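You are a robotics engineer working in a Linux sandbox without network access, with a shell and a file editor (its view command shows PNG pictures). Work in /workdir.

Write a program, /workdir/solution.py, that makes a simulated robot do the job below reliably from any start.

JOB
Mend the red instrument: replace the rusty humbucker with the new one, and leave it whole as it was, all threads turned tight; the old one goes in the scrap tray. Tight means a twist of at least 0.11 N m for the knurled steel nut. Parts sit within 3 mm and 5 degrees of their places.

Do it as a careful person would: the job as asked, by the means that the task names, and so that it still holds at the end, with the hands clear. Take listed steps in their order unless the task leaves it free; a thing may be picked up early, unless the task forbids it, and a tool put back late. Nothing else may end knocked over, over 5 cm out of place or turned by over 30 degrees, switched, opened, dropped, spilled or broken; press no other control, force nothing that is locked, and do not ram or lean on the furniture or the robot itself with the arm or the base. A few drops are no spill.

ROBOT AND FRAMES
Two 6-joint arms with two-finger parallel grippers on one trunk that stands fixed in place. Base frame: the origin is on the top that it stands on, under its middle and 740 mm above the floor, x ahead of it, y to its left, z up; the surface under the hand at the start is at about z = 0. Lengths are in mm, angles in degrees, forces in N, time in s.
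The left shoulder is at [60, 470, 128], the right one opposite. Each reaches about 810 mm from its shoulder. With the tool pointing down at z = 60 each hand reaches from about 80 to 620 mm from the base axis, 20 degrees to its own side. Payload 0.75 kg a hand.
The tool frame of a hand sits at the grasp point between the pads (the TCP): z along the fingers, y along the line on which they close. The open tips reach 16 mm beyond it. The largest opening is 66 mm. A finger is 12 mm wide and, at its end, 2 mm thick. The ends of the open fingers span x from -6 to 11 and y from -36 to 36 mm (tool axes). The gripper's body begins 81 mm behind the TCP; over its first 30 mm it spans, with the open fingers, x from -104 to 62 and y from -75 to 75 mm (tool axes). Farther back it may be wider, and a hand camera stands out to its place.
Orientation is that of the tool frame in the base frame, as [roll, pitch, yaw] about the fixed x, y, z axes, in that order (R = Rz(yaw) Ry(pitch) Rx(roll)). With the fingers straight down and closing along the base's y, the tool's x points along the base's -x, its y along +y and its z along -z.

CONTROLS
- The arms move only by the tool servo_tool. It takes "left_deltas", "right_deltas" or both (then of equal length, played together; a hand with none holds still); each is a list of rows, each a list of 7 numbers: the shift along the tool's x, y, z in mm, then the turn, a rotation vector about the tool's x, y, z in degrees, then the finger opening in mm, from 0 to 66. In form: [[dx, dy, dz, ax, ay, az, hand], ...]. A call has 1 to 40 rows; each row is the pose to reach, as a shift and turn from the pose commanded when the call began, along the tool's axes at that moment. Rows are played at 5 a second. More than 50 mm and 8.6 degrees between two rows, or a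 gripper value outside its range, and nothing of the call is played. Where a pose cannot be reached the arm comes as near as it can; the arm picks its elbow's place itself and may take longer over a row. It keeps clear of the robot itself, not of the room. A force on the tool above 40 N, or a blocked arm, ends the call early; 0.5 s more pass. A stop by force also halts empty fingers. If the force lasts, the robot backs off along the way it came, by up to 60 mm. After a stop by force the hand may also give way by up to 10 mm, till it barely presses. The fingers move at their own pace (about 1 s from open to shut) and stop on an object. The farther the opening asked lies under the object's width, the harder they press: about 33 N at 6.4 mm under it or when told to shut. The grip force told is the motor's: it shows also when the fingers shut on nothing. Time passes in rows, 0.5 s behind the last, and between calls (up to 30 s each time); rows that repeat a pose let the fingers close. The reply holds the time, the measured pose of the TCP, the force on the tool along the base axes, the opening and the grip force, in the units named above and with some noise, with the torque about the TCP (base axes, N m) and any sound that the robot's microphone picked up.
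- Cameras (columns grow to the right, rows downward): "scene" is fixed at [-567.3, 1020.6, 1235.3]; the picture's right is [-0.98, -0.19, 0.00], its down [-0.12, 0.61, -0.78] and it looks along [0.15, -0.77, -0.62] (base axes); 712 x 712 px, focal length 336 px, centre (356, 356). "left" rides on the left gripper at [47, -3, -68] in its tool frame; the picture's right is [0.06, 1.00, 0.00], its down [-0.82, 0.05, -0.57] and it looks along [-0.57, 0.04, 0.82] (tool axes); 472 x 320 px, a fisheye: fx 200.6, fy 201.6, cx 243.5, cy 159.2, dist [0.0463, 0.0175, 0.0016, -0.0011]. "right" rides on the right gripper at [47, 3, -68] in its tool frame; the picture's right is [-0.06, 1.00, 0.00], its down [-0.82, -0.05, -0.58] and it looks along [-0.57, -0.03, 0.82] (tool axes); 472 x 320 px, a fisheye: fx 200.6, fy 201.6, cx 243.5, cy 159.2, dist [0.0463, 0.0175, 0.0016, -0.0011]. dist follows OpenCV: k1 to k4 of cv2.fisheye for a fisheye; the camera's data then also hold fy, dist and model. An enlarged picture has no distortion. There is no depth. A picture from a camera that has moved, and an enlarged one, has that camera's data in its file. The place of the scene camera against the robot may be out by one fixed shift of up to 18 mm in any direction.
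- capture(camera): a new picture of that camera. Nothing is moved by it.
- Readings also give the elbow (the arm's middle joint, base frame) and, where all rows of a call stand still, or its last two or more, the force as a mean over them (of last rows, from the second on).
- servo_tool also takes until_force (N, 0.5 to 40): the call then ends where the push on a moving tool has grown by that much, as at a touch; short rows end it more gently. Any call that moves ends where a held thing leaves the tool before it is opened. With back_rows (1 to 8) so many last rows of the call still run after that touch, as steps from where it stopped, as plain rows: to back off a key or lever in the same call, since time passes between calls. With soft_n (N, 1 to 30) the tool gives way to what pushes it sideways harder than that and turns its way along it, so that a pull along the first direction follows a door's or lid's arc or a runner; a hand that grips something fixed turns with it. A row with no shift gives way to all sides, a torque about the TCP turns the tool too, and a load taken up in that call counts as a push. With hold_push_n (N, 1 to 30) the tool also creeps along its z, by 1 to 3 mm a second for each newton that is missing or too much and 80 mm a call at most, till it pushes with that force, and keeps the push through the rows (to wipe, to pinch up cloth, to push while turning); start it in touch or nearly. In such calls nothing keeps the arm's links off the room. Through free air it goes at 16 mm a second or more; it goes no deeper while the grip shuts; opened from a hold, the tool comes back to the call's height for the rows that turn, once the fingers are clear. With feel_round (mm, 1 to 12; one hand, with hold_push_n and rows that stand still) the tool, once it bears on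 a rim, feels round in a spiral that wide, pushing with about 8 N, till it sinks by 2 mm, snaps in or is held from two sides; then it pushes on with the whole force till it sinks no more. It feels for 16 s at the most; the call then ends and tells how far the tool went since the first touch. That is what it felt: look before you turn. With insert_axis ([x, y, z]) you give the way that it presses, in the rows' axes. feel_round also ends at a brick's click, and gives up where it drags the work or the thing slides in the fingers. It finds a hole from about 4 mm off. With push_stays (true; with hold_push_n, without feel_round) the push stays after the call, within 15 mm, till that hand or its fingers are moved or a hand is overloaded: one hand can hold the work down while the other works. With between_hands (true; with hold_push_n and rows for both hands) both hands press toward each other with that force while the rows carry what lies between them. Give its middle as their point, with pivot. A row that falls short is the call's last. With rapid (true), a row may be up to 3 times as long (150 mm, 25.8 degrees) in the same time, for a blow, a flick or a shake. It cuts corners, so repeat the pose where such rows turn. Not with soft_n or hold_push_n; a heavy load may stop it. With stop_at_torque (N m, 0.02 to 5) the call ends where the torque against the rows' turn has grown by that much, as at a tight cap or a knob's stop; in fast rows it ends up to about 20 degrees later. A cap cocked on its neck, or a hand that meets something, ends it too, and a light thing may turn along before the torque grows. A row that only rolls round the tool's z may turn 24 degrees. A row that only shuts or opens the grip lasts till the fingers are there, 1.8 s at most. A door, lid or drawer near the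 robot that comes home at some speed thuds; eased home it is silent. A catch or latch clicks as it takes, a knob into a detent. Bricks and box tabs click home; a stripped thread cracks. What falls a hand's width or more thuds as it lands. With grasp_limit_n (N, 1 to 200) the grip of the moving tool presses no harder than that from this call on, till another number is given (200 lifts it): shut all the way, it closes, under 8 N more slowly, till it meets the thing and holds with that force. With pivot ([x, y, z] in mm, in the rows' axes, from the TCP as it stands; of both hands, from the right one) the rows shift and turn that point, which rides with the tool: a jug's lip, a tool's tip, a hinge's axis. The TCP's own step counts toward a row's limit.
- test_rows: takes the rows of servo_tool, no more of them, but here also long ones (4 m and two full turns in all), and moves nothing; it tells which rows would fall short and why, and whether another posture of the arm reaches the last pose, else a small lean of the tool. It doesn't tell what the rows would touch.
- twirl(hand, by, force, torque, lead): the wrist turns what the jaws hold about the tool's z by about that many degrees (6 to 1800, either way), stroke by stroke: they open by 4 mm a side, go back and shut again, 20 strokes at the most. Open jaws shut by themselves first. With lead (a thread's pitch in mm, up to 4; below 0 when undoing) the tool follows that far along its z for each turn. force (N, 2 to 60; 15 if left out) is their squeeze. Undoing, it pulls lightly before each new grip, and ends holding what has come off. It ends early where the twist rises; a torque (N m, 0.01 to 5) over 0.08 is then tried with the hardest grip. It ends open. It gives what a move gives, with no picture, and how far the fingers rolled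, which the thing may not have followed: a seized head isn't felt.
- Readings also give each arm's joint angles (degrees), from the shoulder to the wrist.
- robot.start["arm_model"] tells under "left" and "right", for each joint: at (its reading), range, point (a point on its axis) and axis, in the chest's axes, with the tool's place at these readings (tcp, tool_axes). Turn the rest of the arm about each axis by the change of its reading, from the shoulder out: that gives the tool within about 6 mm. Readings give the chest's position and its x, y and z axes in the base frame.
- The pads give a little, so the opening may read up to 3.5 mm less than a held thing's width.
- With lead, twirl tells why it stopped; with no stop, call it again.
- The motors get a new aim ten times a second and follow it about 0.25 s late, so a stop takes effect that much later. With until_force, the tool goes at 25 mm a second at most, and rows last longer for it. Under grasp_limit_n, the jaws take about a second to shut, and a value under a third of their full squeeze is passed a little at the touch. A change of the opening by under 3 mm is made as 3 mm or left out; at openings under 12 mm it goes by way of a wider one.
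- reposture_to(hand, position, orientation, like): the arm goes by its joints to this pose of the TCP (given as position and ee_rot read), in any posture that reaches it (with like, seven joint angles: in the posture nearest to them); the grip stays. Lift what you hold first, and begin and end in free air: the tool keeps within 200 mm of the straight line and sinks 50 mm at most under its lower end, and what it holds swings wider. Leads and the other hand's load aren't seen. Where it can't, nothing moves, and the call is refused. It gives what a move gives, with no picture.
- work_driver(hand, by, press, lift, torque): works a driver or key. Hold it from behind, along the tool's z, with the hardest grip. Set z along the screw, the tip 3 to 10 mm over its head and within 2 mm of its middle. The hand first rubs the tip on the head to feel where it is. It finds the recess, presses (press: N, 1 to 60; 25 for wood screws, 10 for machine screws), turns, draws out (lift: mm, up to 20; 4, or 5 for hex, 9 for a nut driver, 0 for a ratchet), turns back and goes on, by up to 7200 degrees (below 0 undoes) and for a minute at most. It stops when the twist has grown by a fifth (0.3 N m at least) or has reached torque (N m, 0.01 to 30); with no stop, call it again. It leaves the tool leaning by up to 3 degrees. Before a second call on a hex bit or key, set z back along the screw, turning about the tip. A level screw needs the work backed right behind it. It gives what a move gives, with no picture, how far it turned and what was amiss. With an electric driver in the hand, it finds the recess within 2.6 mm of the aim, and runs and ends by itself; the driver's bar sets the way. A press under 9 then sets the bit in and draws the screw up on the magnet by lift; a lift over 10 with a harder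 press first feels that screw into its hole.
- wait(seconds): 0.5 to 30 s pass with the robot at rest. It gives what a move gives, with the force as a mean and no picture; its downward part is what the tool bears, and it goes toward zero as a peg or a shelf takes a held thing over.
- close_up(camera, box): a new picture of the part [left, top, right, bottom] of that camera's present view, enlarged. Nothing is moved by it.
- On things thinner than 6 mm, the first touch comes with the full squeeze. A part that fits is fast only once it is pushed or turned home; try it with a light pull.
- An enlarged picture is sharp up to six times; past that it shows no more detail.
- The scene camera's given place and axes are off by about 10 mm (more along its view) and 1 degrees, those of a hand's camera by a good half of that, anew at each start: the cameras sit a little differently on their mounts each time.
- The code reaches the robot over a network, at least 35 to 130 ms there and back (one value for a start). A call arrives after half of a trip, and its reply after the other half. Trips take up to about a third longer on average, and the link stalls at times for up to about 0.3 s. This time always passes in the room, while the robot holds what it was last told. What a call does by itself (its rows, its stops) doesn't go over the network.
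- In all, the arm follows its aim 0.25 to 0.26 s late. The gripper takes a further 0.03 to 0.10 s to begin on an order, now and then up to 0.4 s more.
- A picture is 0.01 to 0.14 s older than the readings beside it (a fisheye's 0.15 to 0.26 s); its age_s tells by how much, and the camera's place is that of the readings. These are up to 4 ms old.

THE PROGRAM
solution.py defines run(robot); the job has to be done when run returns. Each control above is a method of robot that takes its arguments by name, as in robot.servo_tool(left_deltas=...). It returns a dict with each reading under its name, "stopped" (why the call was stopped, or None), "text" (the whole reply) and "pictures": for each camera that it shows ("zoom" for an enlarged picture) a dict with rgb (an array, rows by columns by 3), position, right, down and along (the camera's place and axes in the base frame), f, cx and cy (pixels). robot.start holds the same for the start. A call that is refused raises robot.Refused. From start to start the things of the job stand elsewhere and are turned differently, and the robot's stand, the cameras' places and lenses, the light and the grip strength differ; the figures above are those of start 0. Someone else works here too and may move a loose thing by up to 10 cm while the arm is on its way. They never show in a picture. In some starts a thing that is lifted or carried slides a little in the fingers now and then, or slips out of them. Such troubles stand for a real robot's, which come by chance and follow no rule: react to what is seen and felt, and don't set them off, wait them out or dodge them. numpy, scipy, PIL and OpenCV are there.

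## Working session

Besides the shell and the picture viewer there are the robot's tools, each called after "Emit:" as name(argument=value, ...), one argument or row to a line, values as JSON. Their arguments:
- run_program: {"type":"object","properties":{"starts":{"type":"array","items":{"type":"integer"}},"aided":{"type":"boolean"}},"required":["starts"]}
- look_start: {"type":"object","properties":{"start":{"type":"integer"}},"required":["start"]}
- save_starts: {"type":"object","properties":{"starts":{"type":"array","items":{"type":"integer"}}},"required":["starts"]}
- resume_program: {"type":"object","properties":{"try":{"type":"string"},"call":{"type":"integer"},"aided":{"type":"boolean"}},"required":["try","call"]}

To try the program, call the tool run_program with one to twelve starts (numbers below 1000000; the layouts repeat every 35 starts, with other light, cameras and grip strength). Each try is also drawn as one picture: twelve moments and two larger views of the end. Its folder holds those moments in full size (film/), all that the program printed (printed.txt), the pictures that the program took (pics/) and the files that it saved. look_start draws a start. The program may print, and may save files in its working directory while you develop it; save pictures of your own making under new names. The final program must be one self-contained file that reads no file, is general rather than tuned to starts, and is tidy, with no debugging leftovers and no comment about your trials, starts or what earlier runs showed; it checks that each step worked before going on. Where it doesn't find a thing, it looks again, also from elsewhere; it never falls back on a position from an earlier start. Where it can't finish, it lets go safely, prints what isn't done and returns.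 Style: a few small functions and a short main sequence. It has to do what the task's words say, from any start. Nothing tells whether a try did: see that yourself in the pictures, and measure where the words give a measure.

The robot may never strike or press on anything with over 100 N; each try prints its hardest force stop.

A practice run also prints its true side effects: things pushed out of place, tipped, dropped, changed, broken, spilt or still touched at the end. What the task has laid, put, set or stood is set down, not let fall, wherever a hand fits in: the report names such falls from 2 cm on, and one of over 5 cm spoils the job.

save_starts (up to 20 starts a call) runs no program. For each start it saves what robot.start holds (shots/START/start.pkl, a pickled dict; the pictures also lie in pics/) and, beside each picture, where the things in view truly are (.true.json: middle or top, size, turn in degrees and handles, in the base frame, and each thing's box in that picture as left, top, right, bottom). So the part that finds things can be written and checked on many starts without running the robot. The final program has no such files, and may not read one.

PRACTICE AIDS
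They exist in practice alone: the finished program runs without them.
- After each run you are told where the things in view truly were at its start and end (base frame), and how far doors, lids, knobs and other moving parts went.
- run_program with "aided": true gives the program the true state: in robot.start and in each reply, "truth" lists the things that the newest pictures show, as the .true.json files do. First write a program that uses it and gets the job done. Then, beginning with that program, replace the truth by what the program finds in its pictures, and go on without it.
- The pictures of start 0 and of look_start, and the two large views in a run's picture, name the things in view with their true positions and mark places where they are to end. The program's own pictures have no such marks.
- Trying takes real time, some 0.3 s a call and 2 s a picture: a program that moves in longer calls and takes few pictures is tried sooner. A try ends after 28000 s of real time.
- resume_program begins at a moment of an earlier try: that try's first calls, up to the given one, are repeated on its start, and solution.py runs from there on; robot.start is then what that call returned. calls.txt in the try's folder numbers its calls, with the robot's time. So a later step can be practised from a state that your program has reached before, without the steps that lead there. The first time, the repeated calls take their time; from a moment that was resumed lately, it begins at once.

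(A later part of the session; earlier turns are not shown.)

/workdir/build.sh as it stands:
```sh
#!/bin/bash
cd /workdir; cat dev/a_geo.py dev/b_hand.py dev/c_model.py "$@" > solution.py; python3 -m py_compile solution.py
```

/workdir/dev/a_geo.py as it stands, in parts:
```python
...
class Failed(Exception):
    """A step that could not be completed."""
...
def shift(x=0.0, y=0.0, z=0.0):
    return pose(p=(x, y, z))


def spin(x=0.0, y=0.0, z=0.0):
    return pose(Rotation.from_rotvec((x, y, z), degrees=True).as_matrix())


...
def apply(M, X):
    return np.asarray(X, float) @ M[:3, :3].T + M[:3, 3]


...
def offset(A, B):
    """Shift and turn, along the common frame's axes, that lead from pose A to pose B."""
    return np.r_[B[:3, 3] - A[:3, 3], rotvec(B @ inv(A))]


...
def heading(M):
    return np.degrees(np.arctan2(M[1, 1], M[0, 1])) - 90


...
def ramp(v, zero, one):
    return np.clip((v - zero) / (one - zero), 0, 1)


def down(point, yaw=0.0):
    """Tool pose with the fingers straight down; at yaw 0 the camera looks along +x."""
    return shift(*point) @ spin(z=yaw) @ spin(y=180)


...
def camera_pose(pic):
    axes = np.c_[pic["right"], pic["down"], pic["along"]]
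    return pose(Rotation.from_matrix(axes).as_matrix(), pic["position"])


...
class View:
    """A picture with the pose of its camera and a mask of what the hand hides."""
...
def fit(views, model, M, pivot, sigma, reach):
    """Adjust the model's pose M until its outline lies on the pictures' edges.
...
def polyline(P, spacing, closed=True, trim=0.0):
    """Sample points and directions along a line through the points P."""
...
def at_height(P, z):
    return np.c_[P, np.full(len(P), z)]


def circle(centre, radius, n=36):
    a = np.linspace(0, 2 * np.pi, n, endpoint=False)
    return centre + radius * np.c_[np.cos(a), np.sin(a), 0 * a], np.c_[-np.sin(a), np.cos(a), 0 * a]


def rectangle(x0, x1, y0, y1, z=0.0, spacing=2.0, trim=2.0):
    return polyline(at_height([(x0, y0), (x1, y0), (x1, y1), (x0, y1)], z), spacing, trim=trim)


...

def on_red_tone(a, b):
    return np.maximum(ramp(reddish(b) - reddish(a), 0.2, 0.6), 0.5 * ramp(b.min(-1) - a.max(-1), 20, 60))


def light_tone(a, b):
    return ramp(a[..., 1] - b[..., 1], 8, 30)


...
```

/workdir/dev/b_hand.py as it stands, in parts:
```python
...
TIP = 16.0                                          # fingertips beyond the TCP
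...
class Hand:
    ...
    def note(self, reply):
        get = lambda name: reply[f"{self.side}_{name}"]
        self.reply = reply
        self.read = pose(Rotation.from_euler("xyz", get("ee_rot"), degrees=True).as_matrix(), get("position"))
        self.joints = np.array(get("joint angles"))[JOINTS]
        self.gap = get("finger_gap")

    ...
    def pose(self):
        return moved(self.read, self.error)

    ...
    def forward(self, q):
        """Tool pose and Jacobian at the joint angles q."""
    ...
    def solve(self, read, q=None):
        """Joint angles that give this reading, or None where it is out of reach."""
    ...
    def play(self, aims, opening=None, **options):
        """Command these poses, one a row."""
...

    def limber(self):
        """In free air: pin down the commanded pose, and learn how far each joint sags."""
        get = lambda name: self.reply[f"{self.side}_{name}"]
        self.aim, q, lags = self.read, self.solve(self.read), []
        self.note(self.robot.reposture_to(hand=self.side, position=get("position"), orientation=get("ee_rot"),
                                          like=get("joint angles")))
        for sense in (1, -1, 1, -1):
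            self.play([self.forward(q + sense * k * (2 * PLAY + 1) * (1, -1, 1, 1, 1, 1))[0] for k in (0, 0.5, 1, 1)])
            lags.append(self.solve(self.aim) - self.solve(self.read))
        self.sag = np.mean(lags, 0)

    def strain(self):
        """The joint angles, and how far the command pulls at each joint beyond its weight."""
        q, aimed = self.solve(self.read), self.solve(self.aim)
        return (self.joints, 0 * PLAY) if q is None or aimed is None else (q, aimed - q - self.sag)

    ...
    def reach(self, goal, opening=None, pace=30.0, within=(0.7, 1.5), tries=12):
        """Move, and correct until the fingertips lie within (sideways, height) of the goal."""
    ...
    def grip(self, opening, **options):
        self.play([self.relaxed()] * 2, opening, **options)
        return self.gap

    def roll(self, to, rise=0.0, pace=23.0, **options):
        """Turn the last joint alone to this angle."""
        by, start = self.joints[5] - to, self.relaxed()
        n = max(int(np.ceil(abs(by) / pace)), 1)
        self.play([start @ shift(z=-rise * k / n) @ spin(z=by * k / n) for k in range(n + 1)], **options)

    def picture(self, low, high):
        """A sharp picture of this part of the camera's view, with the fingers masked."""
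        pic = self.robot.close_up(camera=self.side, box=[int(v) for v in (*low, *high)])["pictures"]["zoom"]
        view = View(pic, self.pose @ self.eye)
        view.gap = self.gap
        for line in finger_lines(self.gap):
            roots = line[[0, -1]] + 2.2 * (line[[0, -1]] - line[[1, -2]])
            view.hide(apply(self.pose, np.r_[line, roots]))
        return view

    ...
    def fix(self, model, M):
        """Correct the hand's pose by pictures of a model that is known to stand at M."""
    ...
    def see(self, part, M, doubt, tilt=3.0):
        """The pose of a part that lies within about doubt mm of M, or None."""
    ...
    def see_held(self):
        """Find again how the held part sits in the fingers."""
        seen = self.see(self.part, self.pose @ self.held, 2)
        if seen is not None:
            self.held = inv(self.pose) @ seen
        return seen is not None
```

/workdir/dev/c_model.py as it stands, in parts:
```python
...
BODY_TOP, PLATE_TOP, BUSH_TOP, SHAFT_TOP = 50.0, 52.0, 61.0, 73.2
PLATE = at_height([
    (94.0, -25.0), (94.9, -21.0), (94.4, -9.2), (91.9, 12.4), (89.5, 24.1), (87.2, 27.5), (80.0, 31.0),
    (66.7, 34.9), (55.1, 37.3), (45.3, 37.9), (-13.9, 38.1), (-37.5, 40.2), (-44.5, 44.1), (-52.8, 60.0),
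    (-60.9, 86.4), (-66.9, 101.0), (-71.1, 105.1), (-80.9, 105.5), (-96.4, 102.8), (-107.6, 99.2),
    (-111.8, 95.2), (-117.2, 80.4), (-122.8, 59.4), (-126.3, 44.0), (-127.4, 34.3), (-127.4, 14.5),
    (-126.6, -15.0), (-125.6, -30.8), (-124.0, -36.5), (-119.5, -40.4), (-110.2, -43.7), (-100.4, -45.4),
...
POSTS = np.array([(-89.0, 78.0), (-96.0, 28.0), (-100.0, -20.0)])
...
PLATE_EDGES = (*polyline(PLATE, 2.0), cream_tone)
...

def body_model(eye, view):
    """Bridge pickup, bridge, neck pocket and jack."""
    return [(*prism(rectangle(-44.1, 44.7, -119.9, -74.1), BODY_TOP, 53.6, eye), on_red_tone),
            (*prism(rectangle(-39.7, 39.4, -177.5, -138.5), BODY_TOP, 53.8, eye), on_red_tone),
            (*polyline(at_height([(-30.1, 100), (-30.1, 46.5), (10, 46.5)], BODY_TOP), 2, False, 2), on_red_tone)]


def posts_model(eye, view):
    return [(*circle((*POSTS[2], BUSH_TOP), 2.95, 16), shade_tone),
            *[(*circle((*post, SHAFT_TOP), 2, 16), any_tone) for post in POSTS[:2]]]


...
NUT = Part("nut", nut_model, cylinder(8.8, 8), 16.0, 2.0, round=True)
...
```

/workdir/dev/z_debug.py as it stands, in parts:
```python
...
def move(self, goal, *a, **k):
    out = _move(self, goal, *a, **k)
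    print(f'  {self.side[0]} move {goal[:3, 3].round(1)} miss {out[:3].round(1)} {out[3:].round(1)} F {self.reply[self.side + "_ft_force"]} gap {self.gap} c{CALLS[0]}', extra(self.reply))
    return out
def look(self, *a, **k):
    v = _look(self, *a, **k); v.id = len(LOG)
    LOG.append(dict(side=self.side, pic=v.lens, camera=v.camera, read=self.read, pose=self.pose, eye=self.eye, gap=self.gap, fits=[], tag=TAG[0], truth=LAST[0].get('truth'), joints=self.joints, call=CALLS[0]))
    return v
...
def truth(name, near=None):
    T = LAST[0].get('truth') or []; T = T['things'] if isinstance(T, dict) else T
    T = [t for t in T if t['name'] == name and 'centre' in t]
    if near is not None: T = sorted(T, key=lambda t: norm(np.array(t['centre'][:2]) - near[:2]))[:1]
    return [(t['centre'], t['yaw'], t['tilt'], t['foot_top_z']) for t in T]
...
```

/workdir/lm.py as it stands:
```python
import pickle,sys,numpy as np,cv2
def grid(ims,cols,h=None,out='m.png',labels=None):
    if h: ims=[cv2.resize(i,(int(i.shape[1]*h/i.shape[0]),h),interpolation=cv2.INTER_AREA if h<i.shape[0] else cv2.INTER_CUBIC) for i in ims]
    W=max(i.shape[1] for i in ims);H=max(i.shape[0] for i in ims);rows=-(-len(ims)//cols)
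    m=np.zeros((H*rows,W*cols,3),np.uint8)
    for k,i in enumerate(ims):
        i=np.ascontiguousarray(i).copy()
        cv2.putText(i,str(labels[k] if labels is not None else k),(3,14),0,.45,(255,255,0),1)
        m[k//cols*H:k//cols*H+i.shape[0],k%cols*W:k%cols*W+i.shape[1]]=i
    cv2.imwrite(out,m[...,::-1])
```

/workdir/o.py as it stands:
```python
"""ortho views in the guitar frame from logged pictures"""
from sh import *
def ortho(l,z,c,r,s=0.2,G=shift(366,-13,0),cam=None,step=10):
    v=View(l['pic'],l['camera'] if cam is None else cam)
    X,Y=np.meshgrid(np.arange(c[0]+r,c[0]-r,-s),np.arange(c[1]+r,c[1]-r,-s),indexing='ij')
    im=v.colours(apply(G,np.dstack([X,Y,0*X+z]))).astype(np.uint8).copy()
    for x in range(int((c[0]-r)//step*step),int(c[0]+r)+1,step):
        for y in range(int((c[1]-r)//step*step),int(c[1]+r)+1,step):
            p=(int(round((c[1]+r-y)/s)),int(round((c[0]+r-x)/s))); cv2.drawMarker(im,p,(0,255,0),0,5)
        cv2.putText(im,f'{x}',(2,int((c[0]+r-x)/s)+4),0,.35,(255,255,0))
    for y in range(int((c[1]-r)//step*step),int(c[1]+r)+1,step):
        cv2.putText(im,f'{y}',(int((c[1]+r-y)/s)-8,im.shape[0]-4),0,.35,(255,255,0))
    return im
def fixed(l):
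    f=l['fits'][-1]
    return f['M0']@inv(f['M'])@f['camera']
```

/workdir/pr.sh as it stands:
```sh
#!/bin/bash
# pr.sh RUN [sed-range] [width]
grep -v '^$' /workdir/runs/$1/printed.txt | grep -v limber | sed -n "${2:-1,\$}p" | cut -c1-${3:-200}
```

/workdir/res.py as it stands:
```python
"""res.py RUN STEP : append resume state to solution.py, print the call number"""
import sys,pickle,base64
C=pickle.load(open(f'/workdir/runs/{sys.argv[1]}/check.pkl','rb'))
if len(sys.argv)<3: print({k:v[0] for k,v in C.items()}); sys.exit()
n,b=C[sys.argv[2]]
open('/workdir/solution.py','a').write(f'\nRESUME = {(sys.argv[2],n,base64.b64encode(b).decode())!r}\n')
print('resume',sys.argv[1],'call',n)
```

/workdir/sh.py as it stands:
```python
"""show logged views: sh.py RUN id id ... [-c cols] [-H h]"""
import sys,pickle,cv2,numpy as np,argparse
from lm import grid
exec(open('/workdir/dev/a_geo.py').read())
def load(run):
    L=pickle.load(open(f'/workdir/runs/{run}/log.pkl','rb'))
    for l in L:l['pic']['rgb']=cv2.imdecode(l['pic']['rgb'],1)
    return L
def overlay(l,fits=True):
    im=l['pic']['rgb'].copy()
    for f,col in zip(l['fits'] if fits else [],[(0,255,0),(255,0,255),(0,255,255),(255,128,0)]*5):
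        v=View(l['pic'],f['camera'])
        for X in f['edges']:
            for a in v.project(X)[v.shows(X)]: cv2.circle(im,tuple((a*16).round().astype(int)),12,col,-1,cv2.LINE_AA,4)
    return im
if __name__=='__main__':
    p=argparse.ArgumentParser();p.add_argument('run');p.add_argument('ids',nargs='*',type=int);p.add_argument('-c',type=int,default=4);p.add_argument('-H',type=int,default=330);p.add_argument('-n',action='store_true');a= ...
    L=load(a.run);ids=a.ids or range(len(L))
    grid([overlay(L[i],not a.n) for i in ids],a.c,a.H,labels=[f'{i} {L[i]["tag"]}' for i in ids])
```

```bash
cd /workdir && python3 - <<'E'
s=open('dev/c_model.py').read()
a=s.index('def body_model');b=s.index('def posts_model')
s=s[:a]+'''def body_model(eye, view):
    """Bridge pickup, bridge and neck pocket."""
    return [(*rectangle(-34.1, 34.5, -115.4, -78.2, 60.3), silver_tone),
            (*rectangle(-39.9, 39.6, -177.5, -138.2, 53.3), silver_tone),
            (*polyline(at_height([(-30.1, 100), (-30.1, 46.6), (10, 46.6)], BODY_TOP), 2, False, 2), on_red_tone)]


'''+s[b:]
open('dev/c_model.py','w').write(s)
s=open('dev/a_geo.py').read()
s=s.replace('''


def on_red_tone''','''

def silver_tone(a, b):
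    return light_tone(a, b) * ramp(a[..., 1] / (a[..., 0] + 1), 0.8, 0.9)


def on_red_tone''')
open('dev/a_geo.py','w').write(s)
E
cat > dev/t9.py <<'E'

class Job: pass
def holes_model(eye, view):
    return [PLATE_EDGES] + [(*circle((*p, PLATE_TOP), 5.23, 24), shade_tone) for p in POSTS]

def watch(j, reach=25):
    L, R, G = j.L, j.R, j.G
    M = L.pose @ L.held
    views = [R.look(apply(M, PLATE)), R.look(apply(M, at_height(POSTS, 52)), 20)]
    M, share = fit(views, holes_model, M, apply(M, (0, 0, 52)), (3, 3, 3, 2, 2, 2), reach)
    L.held = inv(L.pose) @ M
    print('plate', (apply(inv(G) @ M, at_height([*POSTS, (0, 0), (65, 0)], 52)) - at_height([*POSTS, (0, 0), (65, 0)], 52)).round(1).tolist(), truth('scratch plate'))
    return M

def plate_back(j):
    L, R, G = j.L, j.R, j.G
    L.held = inv(G @ shift(65.5, 4, 56.5) @ spin(x=-25) @ down((0, 0, TIP), -90)) @ G
    at = lambda z: G @ shift(z=z) @ inv(L.held)
    R.move(down((240, -130, 170), 60), 66); R.limber(); R.move(down((240, -130, 170), 60)); R.doubt = 1
    R.fix(open_model, G); R.fix(open_model, G)
    L.move(shift(z=60) @ at(0), pace=15); L.limber()
    L.move(at(40), pace=5); watch(j, 50)
    for k in range(3):
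        L.reach(at(28), pace=5); watch(j)

def lower(j):
    L, R, G = j.L, j.R, j.G
    at = lambda z: G @ shift(z=z) @ inv(L.held)
    for k in range(3):
        L.reach(at(16), pace=3, within=(0.5, 1.5)); watch(j)

def home(j):
    L, R, G = j.L, j.R, j.G
    at = lambda z: G @ shift(z=z) @ inv(L.held)
    L.move(at(0), pace=2, until_force=8, free=False); watch(j)
    axis = (L.aim[:3, :3].T @ (0, 0, -1)).tolist()
    L.play([L.aim] * 5, hold_push_n=6, feel_round=2, insert_axis=axis); watch(j)
    L.play([L.aim] * 2, 25); watch(j)
    L.play([shift(z=z) @ L.aim for z in (10, 20, 40, 60)]); print(truth('scratch plate'))

def steps():
    return [('plate_back', plate_back), ('lower', lower), ('home', home), ('nuts_on', lambda j: 0)]
E
./build.sh dev/t9.py dev/z_debug.py && python3 res.py 032_start3 plate_back
```

```text
resume 032_start3 call 482
```

Emit:
resume_program(
  try="032_start3",
  call=482,
  aided=true,
)

```text
start 3: the program ran to its end; ended at 670 s after 58 calls; force stops 0; side effects: none; picture: runs/033_start3/film.png
truly, at the start (base frame, mm): new humbucker middle [237.0, -276.0, 14.0], turned 84.0 degrees; scratch plate middle [349.0, 17.0, 58.0], turned -90.0 degrees; knurled steel nut middle [277.0, 65.0, 56.0], turned -90.0 degrees; knurled steel nut middle [270.0, 15.0, 56.0], turned -90.0 degrees; knurled steel nut middle [266.0, -33.0, 56.0], turned -90.0 degrees; dome knob middle [277.0, 65.0, 71.0], turned -90.0 degrees; dome knob middle [270.0, 15.0, 71.0], turned -90.0 degrees; rusty humbucker middle [366.0, -13.0, 50.0], turned -90.0 degrees; scrap tray top [375.0, -360.0, 4.0], turned -89.0 degrees; scrap tray middle [375.0, -360.0, 15.0], turned -89.0 degrees; leaflet middle [620.0, -174.0, 133.0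], turned -87.0 degrees; bass tuner middle [202.0, 325.0, 28.0], turned -92.0 degrees
truly, at the end (base frame, mm): new humbucker middle [367.0, -13.0, 50.0], turned 91.0 degrees; scratch plate middle [349.0, 18.0, 58.0], turned -89.0 degrees; knurled steel nut middle [225.0, 164.0, 4.0], turned -67.0 degrees; knurled steel nut middle [260.0, 183.0, 4.0], turned -68.0 degrees; dome knob middle [190.0, 199.0, 9.0], turned -88.0 degrees; dome knob middle [301.0, 182.0, 9.0], turned -88.0 degrees; rusty humbucker middle [378.0, -361.0, 18.0], turned -91.0 degrees; scrap tray top [375.0, -360.0, 4.0], turned -89.0 degrees; leaflet middle [620.0, -174.0, 133.0], turned -87.0 degrees; scrap tray middle [375.0, -360.0, 15.0], turned -89.0 degrees; bass tuner middle [202.0, 325.0, 28.0], turned -92.0 degrees
```

```bash
cd /workdir && ./pr.sh 033_start3 '1,$' 250
```

```text
== plate_back call 482
  r move [ 240. -130.  170.] miss [-4.2  0.7  5.1] [-0.7  0.4 -0.3] F [3.5, 6.8, 1.2] gap 66.0 c483 
  r move [ 240. -130.  170.] miss [ 0.1 -0.6 -1. ] [-0.1 -0.   0.2] F [0.4, 0.6, -3.2] gap 66.0 c489 
   fit open_model #[0, 1] share 0.91 d [0.33 0.9  0.6 ] [-0.45 -0.26  0.26]
   fit open_model #[2, 3] share 0.91 d [ 0.01  0.01 -0.21] [-0.02 -0.02  0.  ]
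  l move [431.5  -2.2 131. ] miss [1.8 0.  4.4] [-0.5 -0.3  0.4] F [-6.8, 8.0, -2.5] gap 11.2 c494 
  l move [431.5  -2.2 111. ] miss [-0.1  0.6  0.8] [ 0.  -0.1 -0.2] F [9.4, -10.5, -0.2] gap 11.2 c500 
   fit holes_model #[4, 5] share 0.91 d [ 0.11 -1.06 -3.6 ] [ 0.24 -0.09  0.09]
plate [[-0.2, -2.3, 36.1], [0.1, -2.3, 35.9], [0.3, -2.4, 35.7], [0.2, -1.9, 35.7], [0.2, -1.6, 35.7]] [([349.0, 17.0, 98.0], -90.0, 0, [89.0, 107.0])]
  l move [431.4  -1.2 102.4] miss [-0.8  0.5 -1.2] [-0.2  0.2  0. ] F [5.1, -6.8, 1.0] gap 11.2 c503 
  l move [431.5  -1.2 102.5] miss [ 0.4 -0.2  0.8] [-0.1  0.2  0.2] F [6.5, -7.0, 0.9] gap 11.2 c504 
   fit holes_model #[6, 7] share 0.95 d [ 0.25 -0.25 -0.9 ] [-0.11 -0.06  0.07]
plate [[0.1, 0.5, 26.4], [-0.1, 0.5, 26.3], [-0.2, 0.6, 26.1], [-0.2, 0.3, 26.3], [-0.2, 0.1, 26.4]] [([349.0, 19.0, 89.0], -90.0, 0, [79.0, 98.0])]
  l move [431.2  -1.1 103.3] miss [ 0.9 -1.1  2.6] [-0.4 -0.3  0.2] F [-1.4, 2.2, -3.3] gap 11.2 c507 
  l move [431.3  -1.1 103.3] miss [ 0.4  0.8 -3.3] [0.2 0.  0.2] F [-1.1, 0.6, -2.4] gap 11.2 c508 
  l move [431.2  -1.1 103.3] miss [-0.5  0.4 -2.7] [0.2 0.1 0.3] F [1.9, -2.0, 0.1] gap 11.2 c509 
  l move [431.4  -0.9 103.3] miss [ 0.1  0.  -0.8] [-0. -0.  0.] F [5.2, -5.4, 0.3] gap 11.2 c510 
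   fit holes_model #[8, 9] share 0.95 d [-0.14 -0.54 -0.74] [-0.01  0.06  0.02]
plate [[0.2, 0.3, 28.2], [-0.0, 0.3, 28.2], [-0.3, 0.4, 28.3], [-0.2, -0.1, 28.1], [-0.2, -0.4, 28.0]] [([350.0, 19.0, 92.0], -90.0, 0, [83.0, 101.0])]
  l move [431.3  -0.5 104.1] miss [0.2 0.2 0. ] [ 0.1 -0.2  0.2] F [-2.6, 2.8, -2.3] gap 11.2 c513 
   fit holes_model #[10, 11] share 0.95 d [ 0.05 -0.02 -0.35] [ 0.02 -0.06 -0.01]
plate [[0.1, 0.4, 28.0], [-0.1, 0.4, 28.1], [-0.3, 0.4, 28.1], [-0.2, 0.0, 27.9], [-0.2, -0.3, 27.7]] [([350.0, 19.0, 92.0], -90.0, 0, [83.0, 101.0])]
== lower call 515
  l move [431.3  -0.5  92.4] miss [ 0.2 -0.2 -1. ] [ 0.1  0.  -0.1] F [5.2, -6.1, 0.9] gap 11.2 c516 
   fit holes_model #[12, 13] share 0.96 d [ 0.23  0.13 -0.42] [-0.12  0.07  0.13]
plate [[-0.2, -0.1, 16.3], [-0.1, -0.2, 16.5], [0.1, -0.2, 16.7], [0.0, 0.2, 16.6], [0.0, 0.4, 16.5]] [([350.0, 19.0, 81.0], -90.0, 0, [72.0, 90.0])]
  l move [431.1  -0.8  92.9] miss [ 0.1  0.5 -1. ] [-0.   0.1  0.1] F [-7.7, 7.7, -2.3] gap 11.2 c519 
  l move [431.1  -0.8  92.9] miss [-0.1 -0.5  2.3] [-0.   0.  -0.2] F [3.2, -4.4, -0.2] gap 11.2 c520 
  l move [431.1  -0.8  92.9] miss [ 0.5 -0.3  0.2] [ 0.  -0.2 -0.2] F [-4.2, 5.0, -3.1] gap 11.2 c521 
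  l move [431.   -0.9  92.9] miss [ 0.3 -0.3 -0. ] [-0.1 -0.1  0.1] F [-1.4, 2.4, -1.2] gap 11.2 c522 
   fit holes_model #[14, 15] share 0.96 d [ 0.06 -0.21 -0.38] [-0.01  0.08  0.03]
plate [[-0.6, -0.4, 16.2], [-0.5, -0.4, 16.3], [-0.4, -0.4, 16.4], [-0.4, -0.2, 15.9], [-0.4, -0.0, 15.5]] [([349.0, 19.0, 81.0], -90.0, 0, [72.0, 90.0])]
  l move [431.   -0.7  93.4] miss [-0.7  0.7  0.1] [ 0.3 -0.  -0.2] F [4.9, -5.1, 0.2] gap 11.2 c525 
  l move [431.   -0.8  93.4] miss [ 0.9 -0.6 -0. ] [-0.2 -0.3 -0. ] F [-5.6, 6.1, -2.9] gap 11.2 c526 
  l move [431.   -0.7  93.4] miss [-1.   0.4 -0.6] [ 0.2  0.2 -0.1] F [4.0, -4.0, 0.2] gap 11.2 c527 
  l move [431.   -0.7  93.4] miss [ 0.1 -0.1 -0.1] [-0.1 -0.1 -0.3] F [-2.3, 2.4, -2.8] gap 11.2 c528 
   fit holes_model #[16, 17] share 0.96 d [-0.38  0.05 -0.61] [-0.01  0.03 -0.03]
plate [[-0.8, -0.4, 16.2], [-0.6, -0.4, 16.1], [-0.4, -0.4, 16.0], [-0.5, -0.1, 15.7], [-0.5, 0.2, 15.4]] [([349.0, 19.0, 81.0], -90.0, 1, [72.0, 91.0])]
== home call 530
  l move [431.3  -0.7  78. ] miss [ 0.4  1.4 -0.8] [ 0.2 -0.1  0. ] F [1.3, -2.6, 1.6] gap 11.2 c531 
   fit holes_model #[18, 19] share 0.94 d [ 0.63 -0.28 -0.23] [-0.01 -0.06  0.24]
plate [[-0.1, -2.1, 0.6], [0.1, -2.1, 0.8], [0.3, -2.1, 0.9], [0.2, -1.7, 0.7], [0.2, -1.5, 0.7]] [([350.0, 18.0, 66.0], -90.0, 0, [57.0, 75.0])]
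  l home at [430.5  -2.2  70.5] j6 -51.7 F [-2.4, -2.0, 4.4] T [-0.1, -0.36, 0.25] gap 10.9 c534 the left tool went since the first touch: [0.0, 0.4, 0.0]
   fit holes_model #[20, 21] share 0.88 d [ 0.2   2.06 -0.84] [ 0.58  0.77 -1.56]
plate [[-0.0, -2.6, -8.2], [0.2, -2.6, -7.5], [0.5, -2.7, -6.9], [0.4, -2.2, -8.3], [0.4, -1.8, -9.1]] [([350.0, 17.0, 59.0], -90.0, 0, [50.0, 68.0])]
  l home at [435.8   1.5  70.1] j6 -51.7 F [2.3, -5.5, 6.6] T [-0.03, 0.2, 0.03] gap 25.2 c537 
   fit holes_model #[22, 23] share 0.88 d [-5.93 -1.76 -0.16] [ 0.41 -0.14  0.18]
plate [[-1.6, -2.7, -8.7], [-0.6, -2.8, -8.3], [0.3, -2.9, -8.0], [-0.1, -1.0, -9.0], [-0.1, 0.3, -9.5]] [([349.0, 18.0, 58.0], -89.0, 0, [50.0, 67.0])]
  l home at [438.4   9.3 101.4] j6 -48.5 F [0.8, -0.3, -3.8] T [-0.16, -0.03, 0.02] gap 25.2 c540 
[([349.0, 18.0, 58.0], -89.0, 0, [50.0, 67.0])]
== nuts_on call 540
. . . . . 
```

```bash
cd /workdir && python3 - <<'E'
from pfit import *
L=load('033_start3')
for i in (0,2,4,5,6,12,18,20,22):
    l=L[i];print(i,np.array(l['pic']['position']),l['read'][:3,3],l['pic']['f'],l['pic']['cx'],l['pic']['cy'],np.array(l['pic']['along']))
E
rm -f m.png; python3 sh.py 033_start3 2 3 22 23 -c 4 -H 420
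```

```text
0 [ 215.8 -167.3  236.7] [ 242.5 -129.7  168.6] 168.4 361.1 361.1 [ 0.33  0.46 -0.82]
2 [ 215.8 -167.3  236.8] [ 242.5 -129.7  168.6] 168.4 361.1 361.1 [ 0.33  0.46 -0.82]
4 [ 215.7 -167.   239.8] [ 242.5 -129.7  168.6] 368.4 256.8 101.3 [ 0.33  0.47 -0.82]
5 [ 215.7 -167.   239.8] [ 242.5 -129.7  168.6] 947.4 -11.0 -46.4 [ 0.33  0.47 -0.82]
6 [ 215.6 -167.1  240.2] [ 242.5 -129.7  168.6] 389.6 255.7 116.0 [ 0.33  0.47 -0.82]
12 [ 215.5 -167.1  241.4] [ 242.5 -129.7  168.6] 406.8 255.9 128.1 [ 0.34  0.47 -0.82]
18 [ 215.1 -167.   242.4] [ 242.5 -129.7  168.6] 432.9 256.4 150.7 [ 0.34  0.47 -0.81]
20 [ 215.2 -167.4  243.1] [ 242.5 -129.7  168.6] 444.2 259.4 164.9 [ 0.34  0.47 -0.81]
22 [ 215.2 -167.4  243.2] [ 242.5 -129.7  168.6] 452.6 262.9 152.1 [ 0.34  0.47 -0.81]
```

View /workdir/m.png

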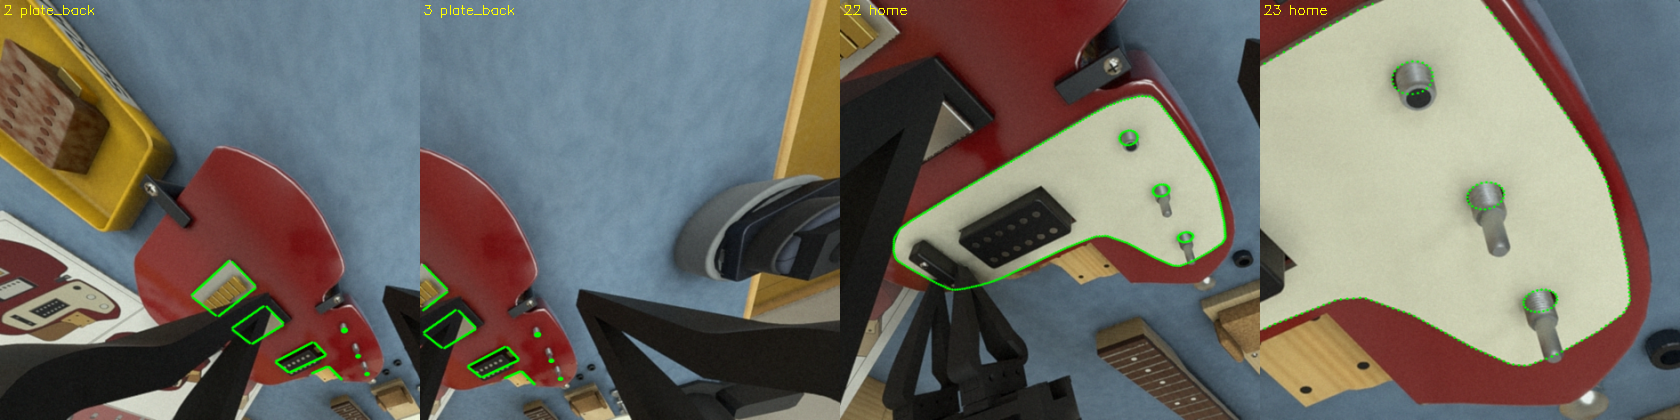

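```bash
cd /workdir
python3 - <<'E'
s=open('dev/b_hand.py').read()
s=s.replace('''        pic = self.robot.close_up(camera=self.side, box=[int(v) for v in (*low, *high)])["pictures"]["zoom"]
        view = View(pic, self.pose @ self.eye)''','''        self.note(self.robot.close_up(camera=self.side, box=[int(v) for v in (*low, *high)]))
        view = View(self.reply["pictures"]["zoom"], self.pose @ self.eye)''')
s=s.replace('''    def limber(self):''','''    def anchor(self):
        """Command afresh the pose that leaves the arm where it is, free of strain."""
        self.aim = self.forward(self.solve(self.read) + self.sag)[0]
        angles = Rotation.from_matrix(self.aim[:3, :3]).as_euler("xyz", degrees=True)
        self.note(self.robot.reposture_to(hand=self.side, position=self.aim[:3, 3].tolist(), orientation=angles.tolist(),
                                          like=self.reply[f"{self.side}_joint angles"]))

    def limber(self):''')
open('dev/b_hand.py','w').write(s)
E
cat > dev/t10.py <<'E'

class Job: pass
SPOTS = [(190, 130), (225, 165), (260, 185), (190, 200), (300, 185)]
def take(L, part, k):
    M = shift(*SPOTS[k], 0)
    at = lambda z: shift(*M[:3, 3]) @ down((0, 0, part.grip + TIP + z))
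    L.move(at(100), part.width + 12); L.move(at(40)); M = L.see(part, M, 8)
    L.move(at(part.top + 5), pace=10); M = L.see(part, M, 3)
    L.reach(at(0), pace=5, within=(0.8, 1.2)); M = L.see(part, M, 2)
    L.grip(0); L.part, L.held = part, inv(L.pose) @ M
    L.move(at(20), pace=5); L.see_held(); print(offset(spin(y=180), L.held))
    L.move(at(100))

def show(j, name, k):
    L = j.L
    print('   rel', offset(j.G @ shift(*POSTS[k], 0), L.pose @ L.held)[:3], truth(name, apply(j.G, (*POSTS[k], 0))))

def prep(j):
    L, R, G = j.L, j.R, j.G
    R.move(down((300, -250, 200)))
    L.play([shift(z=z) @ L.aim for z in (20, 40, 60)]); L.anchor(); L.move(down((290, 20, 170))); L.limber(); L.move(down((335, 10, 165))); L.doubt = 1
    L.fix(closed_model, G)

def nut_take(j, k):
    take(j.L, NUT, k)

def nut_put(j, k, err):
    L, G = j.L, j.G
    at = lambda z: G @ down((POSTS[k][0] + err[0], POSTS[k][1] + err[1], z + L.held[2, 3])) @ shift(*-L.held[:2, 3])
    L.move(at(100)); L.fix(closed_model, G)
    L.reach(at(78), pace=8, within=(1, 2)); L.fix(closed_model, G); L.look(apply(G, [(*POSTS[k], 70)]), 40); L.see_held()
    L.reach(at(78), pace=8, within=(0.7, 2)); show(j, 'knurled steel nut', k)
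    L.move(at(64), pace=3, until_force=8, free=False); show(j, 'knurled steel nut', k)
    L.play([L.aim] * 4, hold_push_n=4); L.look(apply(G, [(*POSTS[k], 60)]), 40); show(j, 'knurled steel nut', k)
    if (L.pose @ L.held)[2, 3] > 59:
        L.play([L.aim] * 4, hold_push_n=5, feel_round=3); L.look(apply(G, [(*POSTS[k], 60)]), 40); show(j, 'knurled steel nut', k)
    L.anchor(); print('   anchored', L.pose[:3, 3], L.reply['left_ft_force']); show(j, 'knurled steel nut', k)
    L.part = None; L.grip(28); L.look(apply(G, [(*POSTS[k], 60)]), 40); print(truth('knurled steel nut', apply(G, (*POSTS[k], 0))))

def nut_turn(j, k):
    L, G, post = j.L, j.G, POSTS[k]
    at = lambda z, yaw=0: G @ down((*post, z + TIP), yaw)
    home = L.joints[5]
    for i in range(8):
        L.roll(165)
        goal = at(max(58.5 - 0.9 * i, 54.5), heading(L.pose))
        miss = offset(L.pose, goal)
        if norm(miss[:2]) > 1.3 or abs(miss[2]) > 1.5: L.reach(goal, pace=4, within=(1, 1.3))
        if not 14 < L.grip(0) < 19: raise Failed('no nut')
        L.roll(-165, rise=-0.9, stop_at_torque=0.16); stopped = L.reply['stopped']; print(truth('knurled steel nut', apply(G, (*POSTS[k], 0))))
        if stopped:
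            L.note(L.robot.wait(seconds=0.5)); print(L.reply['text'])
            L.anchor()
        L.grip(28)
        if stopped: break
    L.move(shift(z=40) @ L.pose, pace=8); L.roll(home); L.fix(closed_model, G); L.look(apply(G, [(*POSTS[k], 60)]), 30); print(truth('knurled steel nut', apply(G, (*POSTS[k], 0))))

def steps():
    return [('nuts_on', prep), ('take0', nut_take, 0), ('put0', nut_put, 0, (0, 0)), ('turn0', nut_turn, 0), ('take1', nut_take, 1), ('put1', nut_put, 1, (1.2, 1.0)), ('turn1', lambda j: 0)]
E
./build.sh dev/t10.py dev/z_debug.py && python3 res.py 033_start3 nuts_on
```

```text
resume 033_start3 call 540
```

Emit:
resume_program(
  try="033_start3",
  call=540,
  aided=true,
)

```text
start 3: the program ran to its end; ended at 687 s after 11 calls; force stops 0; side effects: none; picture: runs/034_start3/film.png
truly, at the start (base frame, mm): new humbucker middle [237.0, -276.0, 14.0], turned 84.0 degrees; scratch plate middle [349.0, 17.0, 58.0], turned -90.0 degrees; knurled steel nut middle [277.0, 65.0, 56.0], turned -90.0 degrees; knurled steel nut middle [270.0, 15.0, 56.0], turned -90.0 degrees; knurled steel nut middle [266.0, -33.0, 56.0], turned -90.0 degrees; dome knob middle [277.0, 65.0, 71.0], turned -90.0 degrees; dome knob middle [270.0, 15.0, 71.0], turned -90.0 degrees; rusty humbucker middle [366.0, -13.0, 50.0], turned -90.0 degrees; scrap tray top [375.0, -360.0, 4.0], turned -89.0 degrees; scrap tray middle [375.0, -360.0, 15.0], turned -89.0 degrees; leaflet middle [620.0, -174.0, 133.0], turned -87.0 degrees; bass tuner middle [202.0, 325.0, 28.0], turned -92.0 degrees
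truly, at the end (base frame, mm): new humbucker middle [367.0, -13.0, 50.0], turned 91.0 degrees; scratch plate middle [349.0, 18.0, 58.0], turned -89.0 degrees; knurled steel nut middle [225.0, 164.0, 4.0], turned -67.0 degrees; knurled steel nut middle [260.0, 183.0, 4.0], turned -68.0 degrees; dome knob middle [190.0, 199.0, 9.0], turned -88.0 degrees; dome knob middle [301.0, 182.0, 9.0], turned -88.0 degrees; rusty humbucker middle [378.0, -361.0, 18.0], turned -91.0 degrees; scrap tray top [375.0, -360.0, 4.0], turned -89.0 degrees; scrap tray middle [375.0, -360.0, 15.0], turned -89.0 degrees; leaflet middle [620.0, -174.0, 133.0], turned -87.0 degrees; bass tuner middle [202.0, 325.0, 28.0], turned -92.0 degrees; folded teal t-shirt middle [324.0, -648.0, 31.0], turned -89.0 degrees; folded teal t-shirt middle [327.0, -644.0, 10.0], turned -91.0 degrees
```

```bash
cd /workdir && ./pr.sh 034_start3 '1,$' 250 | grep -v '^right\|^chest'
```

```text
== nuts_on call 540
  r move [ 300. -250.  200.] miss [-0.5  0.2 -3.5] [-0.3  0.2  0.1] F [4.1, 3.7, 1.3] gap 66.0 c541 
  l prep at [440.4   8.7 167.8] j6 -45.7 F [-2.7, 3.4, -3.3] T [-0.16, -0.07, 0.02] gap 25.2 c542 
  l move [290.  20. 170.] miss [1.6 1.6 1.8] [ 0.  -0.5  0.2] F [-2.6, 4.7, -2.7] gap 25.2 c544 
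  l move [335.  10. 165.] miss [-1.8 -0.7  0.1] [ 0.1 -0.3  0. ] F [-6.1, 11.0, -3.3] gap 25.2 c550 
FAILED CRASH nuts_on Traceback (most recent call last):
  File "solution.py", line 743, in run
    step(job, *args)
    ~~~~^^^^^^^^^^^^
  File "solution.py", line 625, in prep
    L.fix(closed_model, G)
    ~~~~~^^^^^^^^^^^^^^^^^
  File "solution.py", line 496, in fix
    seen, share = fit(self.look_around(), model, M, self.pose[:3, 3], sigma, 12 + 60 * self.doubt)
                      ~~~~~~~~~~~~~~~~^^
  File "solution.py", line 476, in look_around
    views = [self.picture((left, 10), (left + 230, 240)) for left in (20, 225)]
             ~~~~~~~~~~~~^^^^^^^^^^^^^^^^^^^^^^^^^^^^^^^
  File "solution.py", line 684, in look
    v = _look(self, *a, **k); v.id = len(LOG)
  File "solution.py", line 460, in picture
    self.note(self.robot.close_up(camera=self.side, box=[int(v) for v in (*low, *high)]))
    ~~~~~~~~~^^^^^^^^^^^^^^^^^^^^^^^^^^^^^^^^^^^^^^^^^^^^^^^^^^^^^^^^^^^^^^^^^^^^^^^^^^^^
  File "solution.py", line 318, in note
    self.read = pose(Rotation.from_euler("xyz", get("ee_rot"), degrees=True).as_matrix(), get("position"))
                                                ~~~^^^^^^^^^^
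  File "solution.py", line 316, in <lambda>
    get = lambda name: reply[f"{self.side}_{name}"]
                       ~~~~~^^^^^^^^^^^^^^^^^^^^^^^
KeyError: 'left_ee_rot'
. . . . . 
```

```bash
cd /workdir && python3 - <<'E'
s=open('dev/b_hand.py').read()
s=s.replace('''        self.note(self.robot.close_up(camera=self.side, box=[int(v) for v in (*low, *high)]))
        view = View(self.reply["pictures"]["zoom"], self.pose @ self.eye)''','''        pic = self.robot.close_up(camera=self.side, box=[int(v) for v in (*low, *high)])["pictures"]["zoom"]
        self.read = camera_pose(pic) @ inv(self.mount)
        view = View(pic, self.pose @ self.eye)''')
open('dev/b_hand.py','w').write(s)
from pfit import *
L=load('033_start3');print(L[0]['pic']['along'],L[0]['pic']['position'])
E
./build.sh dev/t10.py dev/z_debug.py && python3 res.py 033_start3 nuts_on
```

```text
[ 0.33  0.46 -0.82] [ 215.8 -167.3  236.7]
resume 033_start3 call 540
```

Emit:
resume_program(
  try="033_start3",
  call=540,
  aided=true,
)

```text
start 3: the program ran to its end; ended at 818 s after 109 calls; force stops 0; side effects: none; picture: runs/035_start3/film.png
truly, at the start (base frame, mm): new humbucker middle [237.0, -276.0, 14.0], turned 84.0 degrees; scratch plate middle [349.0, 17.0, 58.0], turned -90.0 degrees; knurled steel nut middle [277.0, 65.0, 56.0], turned -90.0 degrees; knurled steel nut middle [270.0, 15.0, 56.0], turned -90.0 degrees; knurled steel nut middle [266.0, -33.0, 56.0], turned -90.0 degrees; dome knob middle [277.0, 65.0, 71.0], turned -90.0 degrees; dome knob middle [270.0, 15.0, 71.0], turned -90.0 degrees; rusty humbucker middle [366.0, -13.0, 50.0], turned -90.0 degrees; scrap tray top [375.0, -360.0, 4.0], turned -89.0 degrees; scrap tray middle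 [375.0, -360.0, 15.0], turned -89.0 degrees; leaflet middle [620.0, -174.0, 133.0], turned -87.0 degrees; bass tuner middle [202.0, 325.0, 28.0], turned -92.0 degrees
truly, at the end (base frame, mm): new humbucker middle [367.0, -13.0, 50.0], turned 91.0 degrees; scratch plate middle [349.0, 18.0, 58.0], turned -89.0 degrees; knurled steel nut middle [277.0, 65.0, 56.0], turned -95.0 degrees; knurled steel nut middle [270.0, 15.0, 61.0], turned -71.0 degrees; dome knob middle [190.0, 199.0, 9.0], turned -88.0 degrees; rusty humbucker middle [378.0, -361.0, 18.0], turned -91.0 degrees; scrap tray top [375.0, -360.0, 4.0], turned -89.0 degrees; scrap tray middle [375.0, -360.0, 15.0], turned -89.0 degrees; leaflet middle [620.0, -174.0, 133.0], turned -87.0 degrees; folded teal t-shirt middle [324.0, -648.0, 31.0], turned -89.0 degrees; folded teal t-shirt middle [327.0, -644.0, 10.0], turned -91.0 degrees
```

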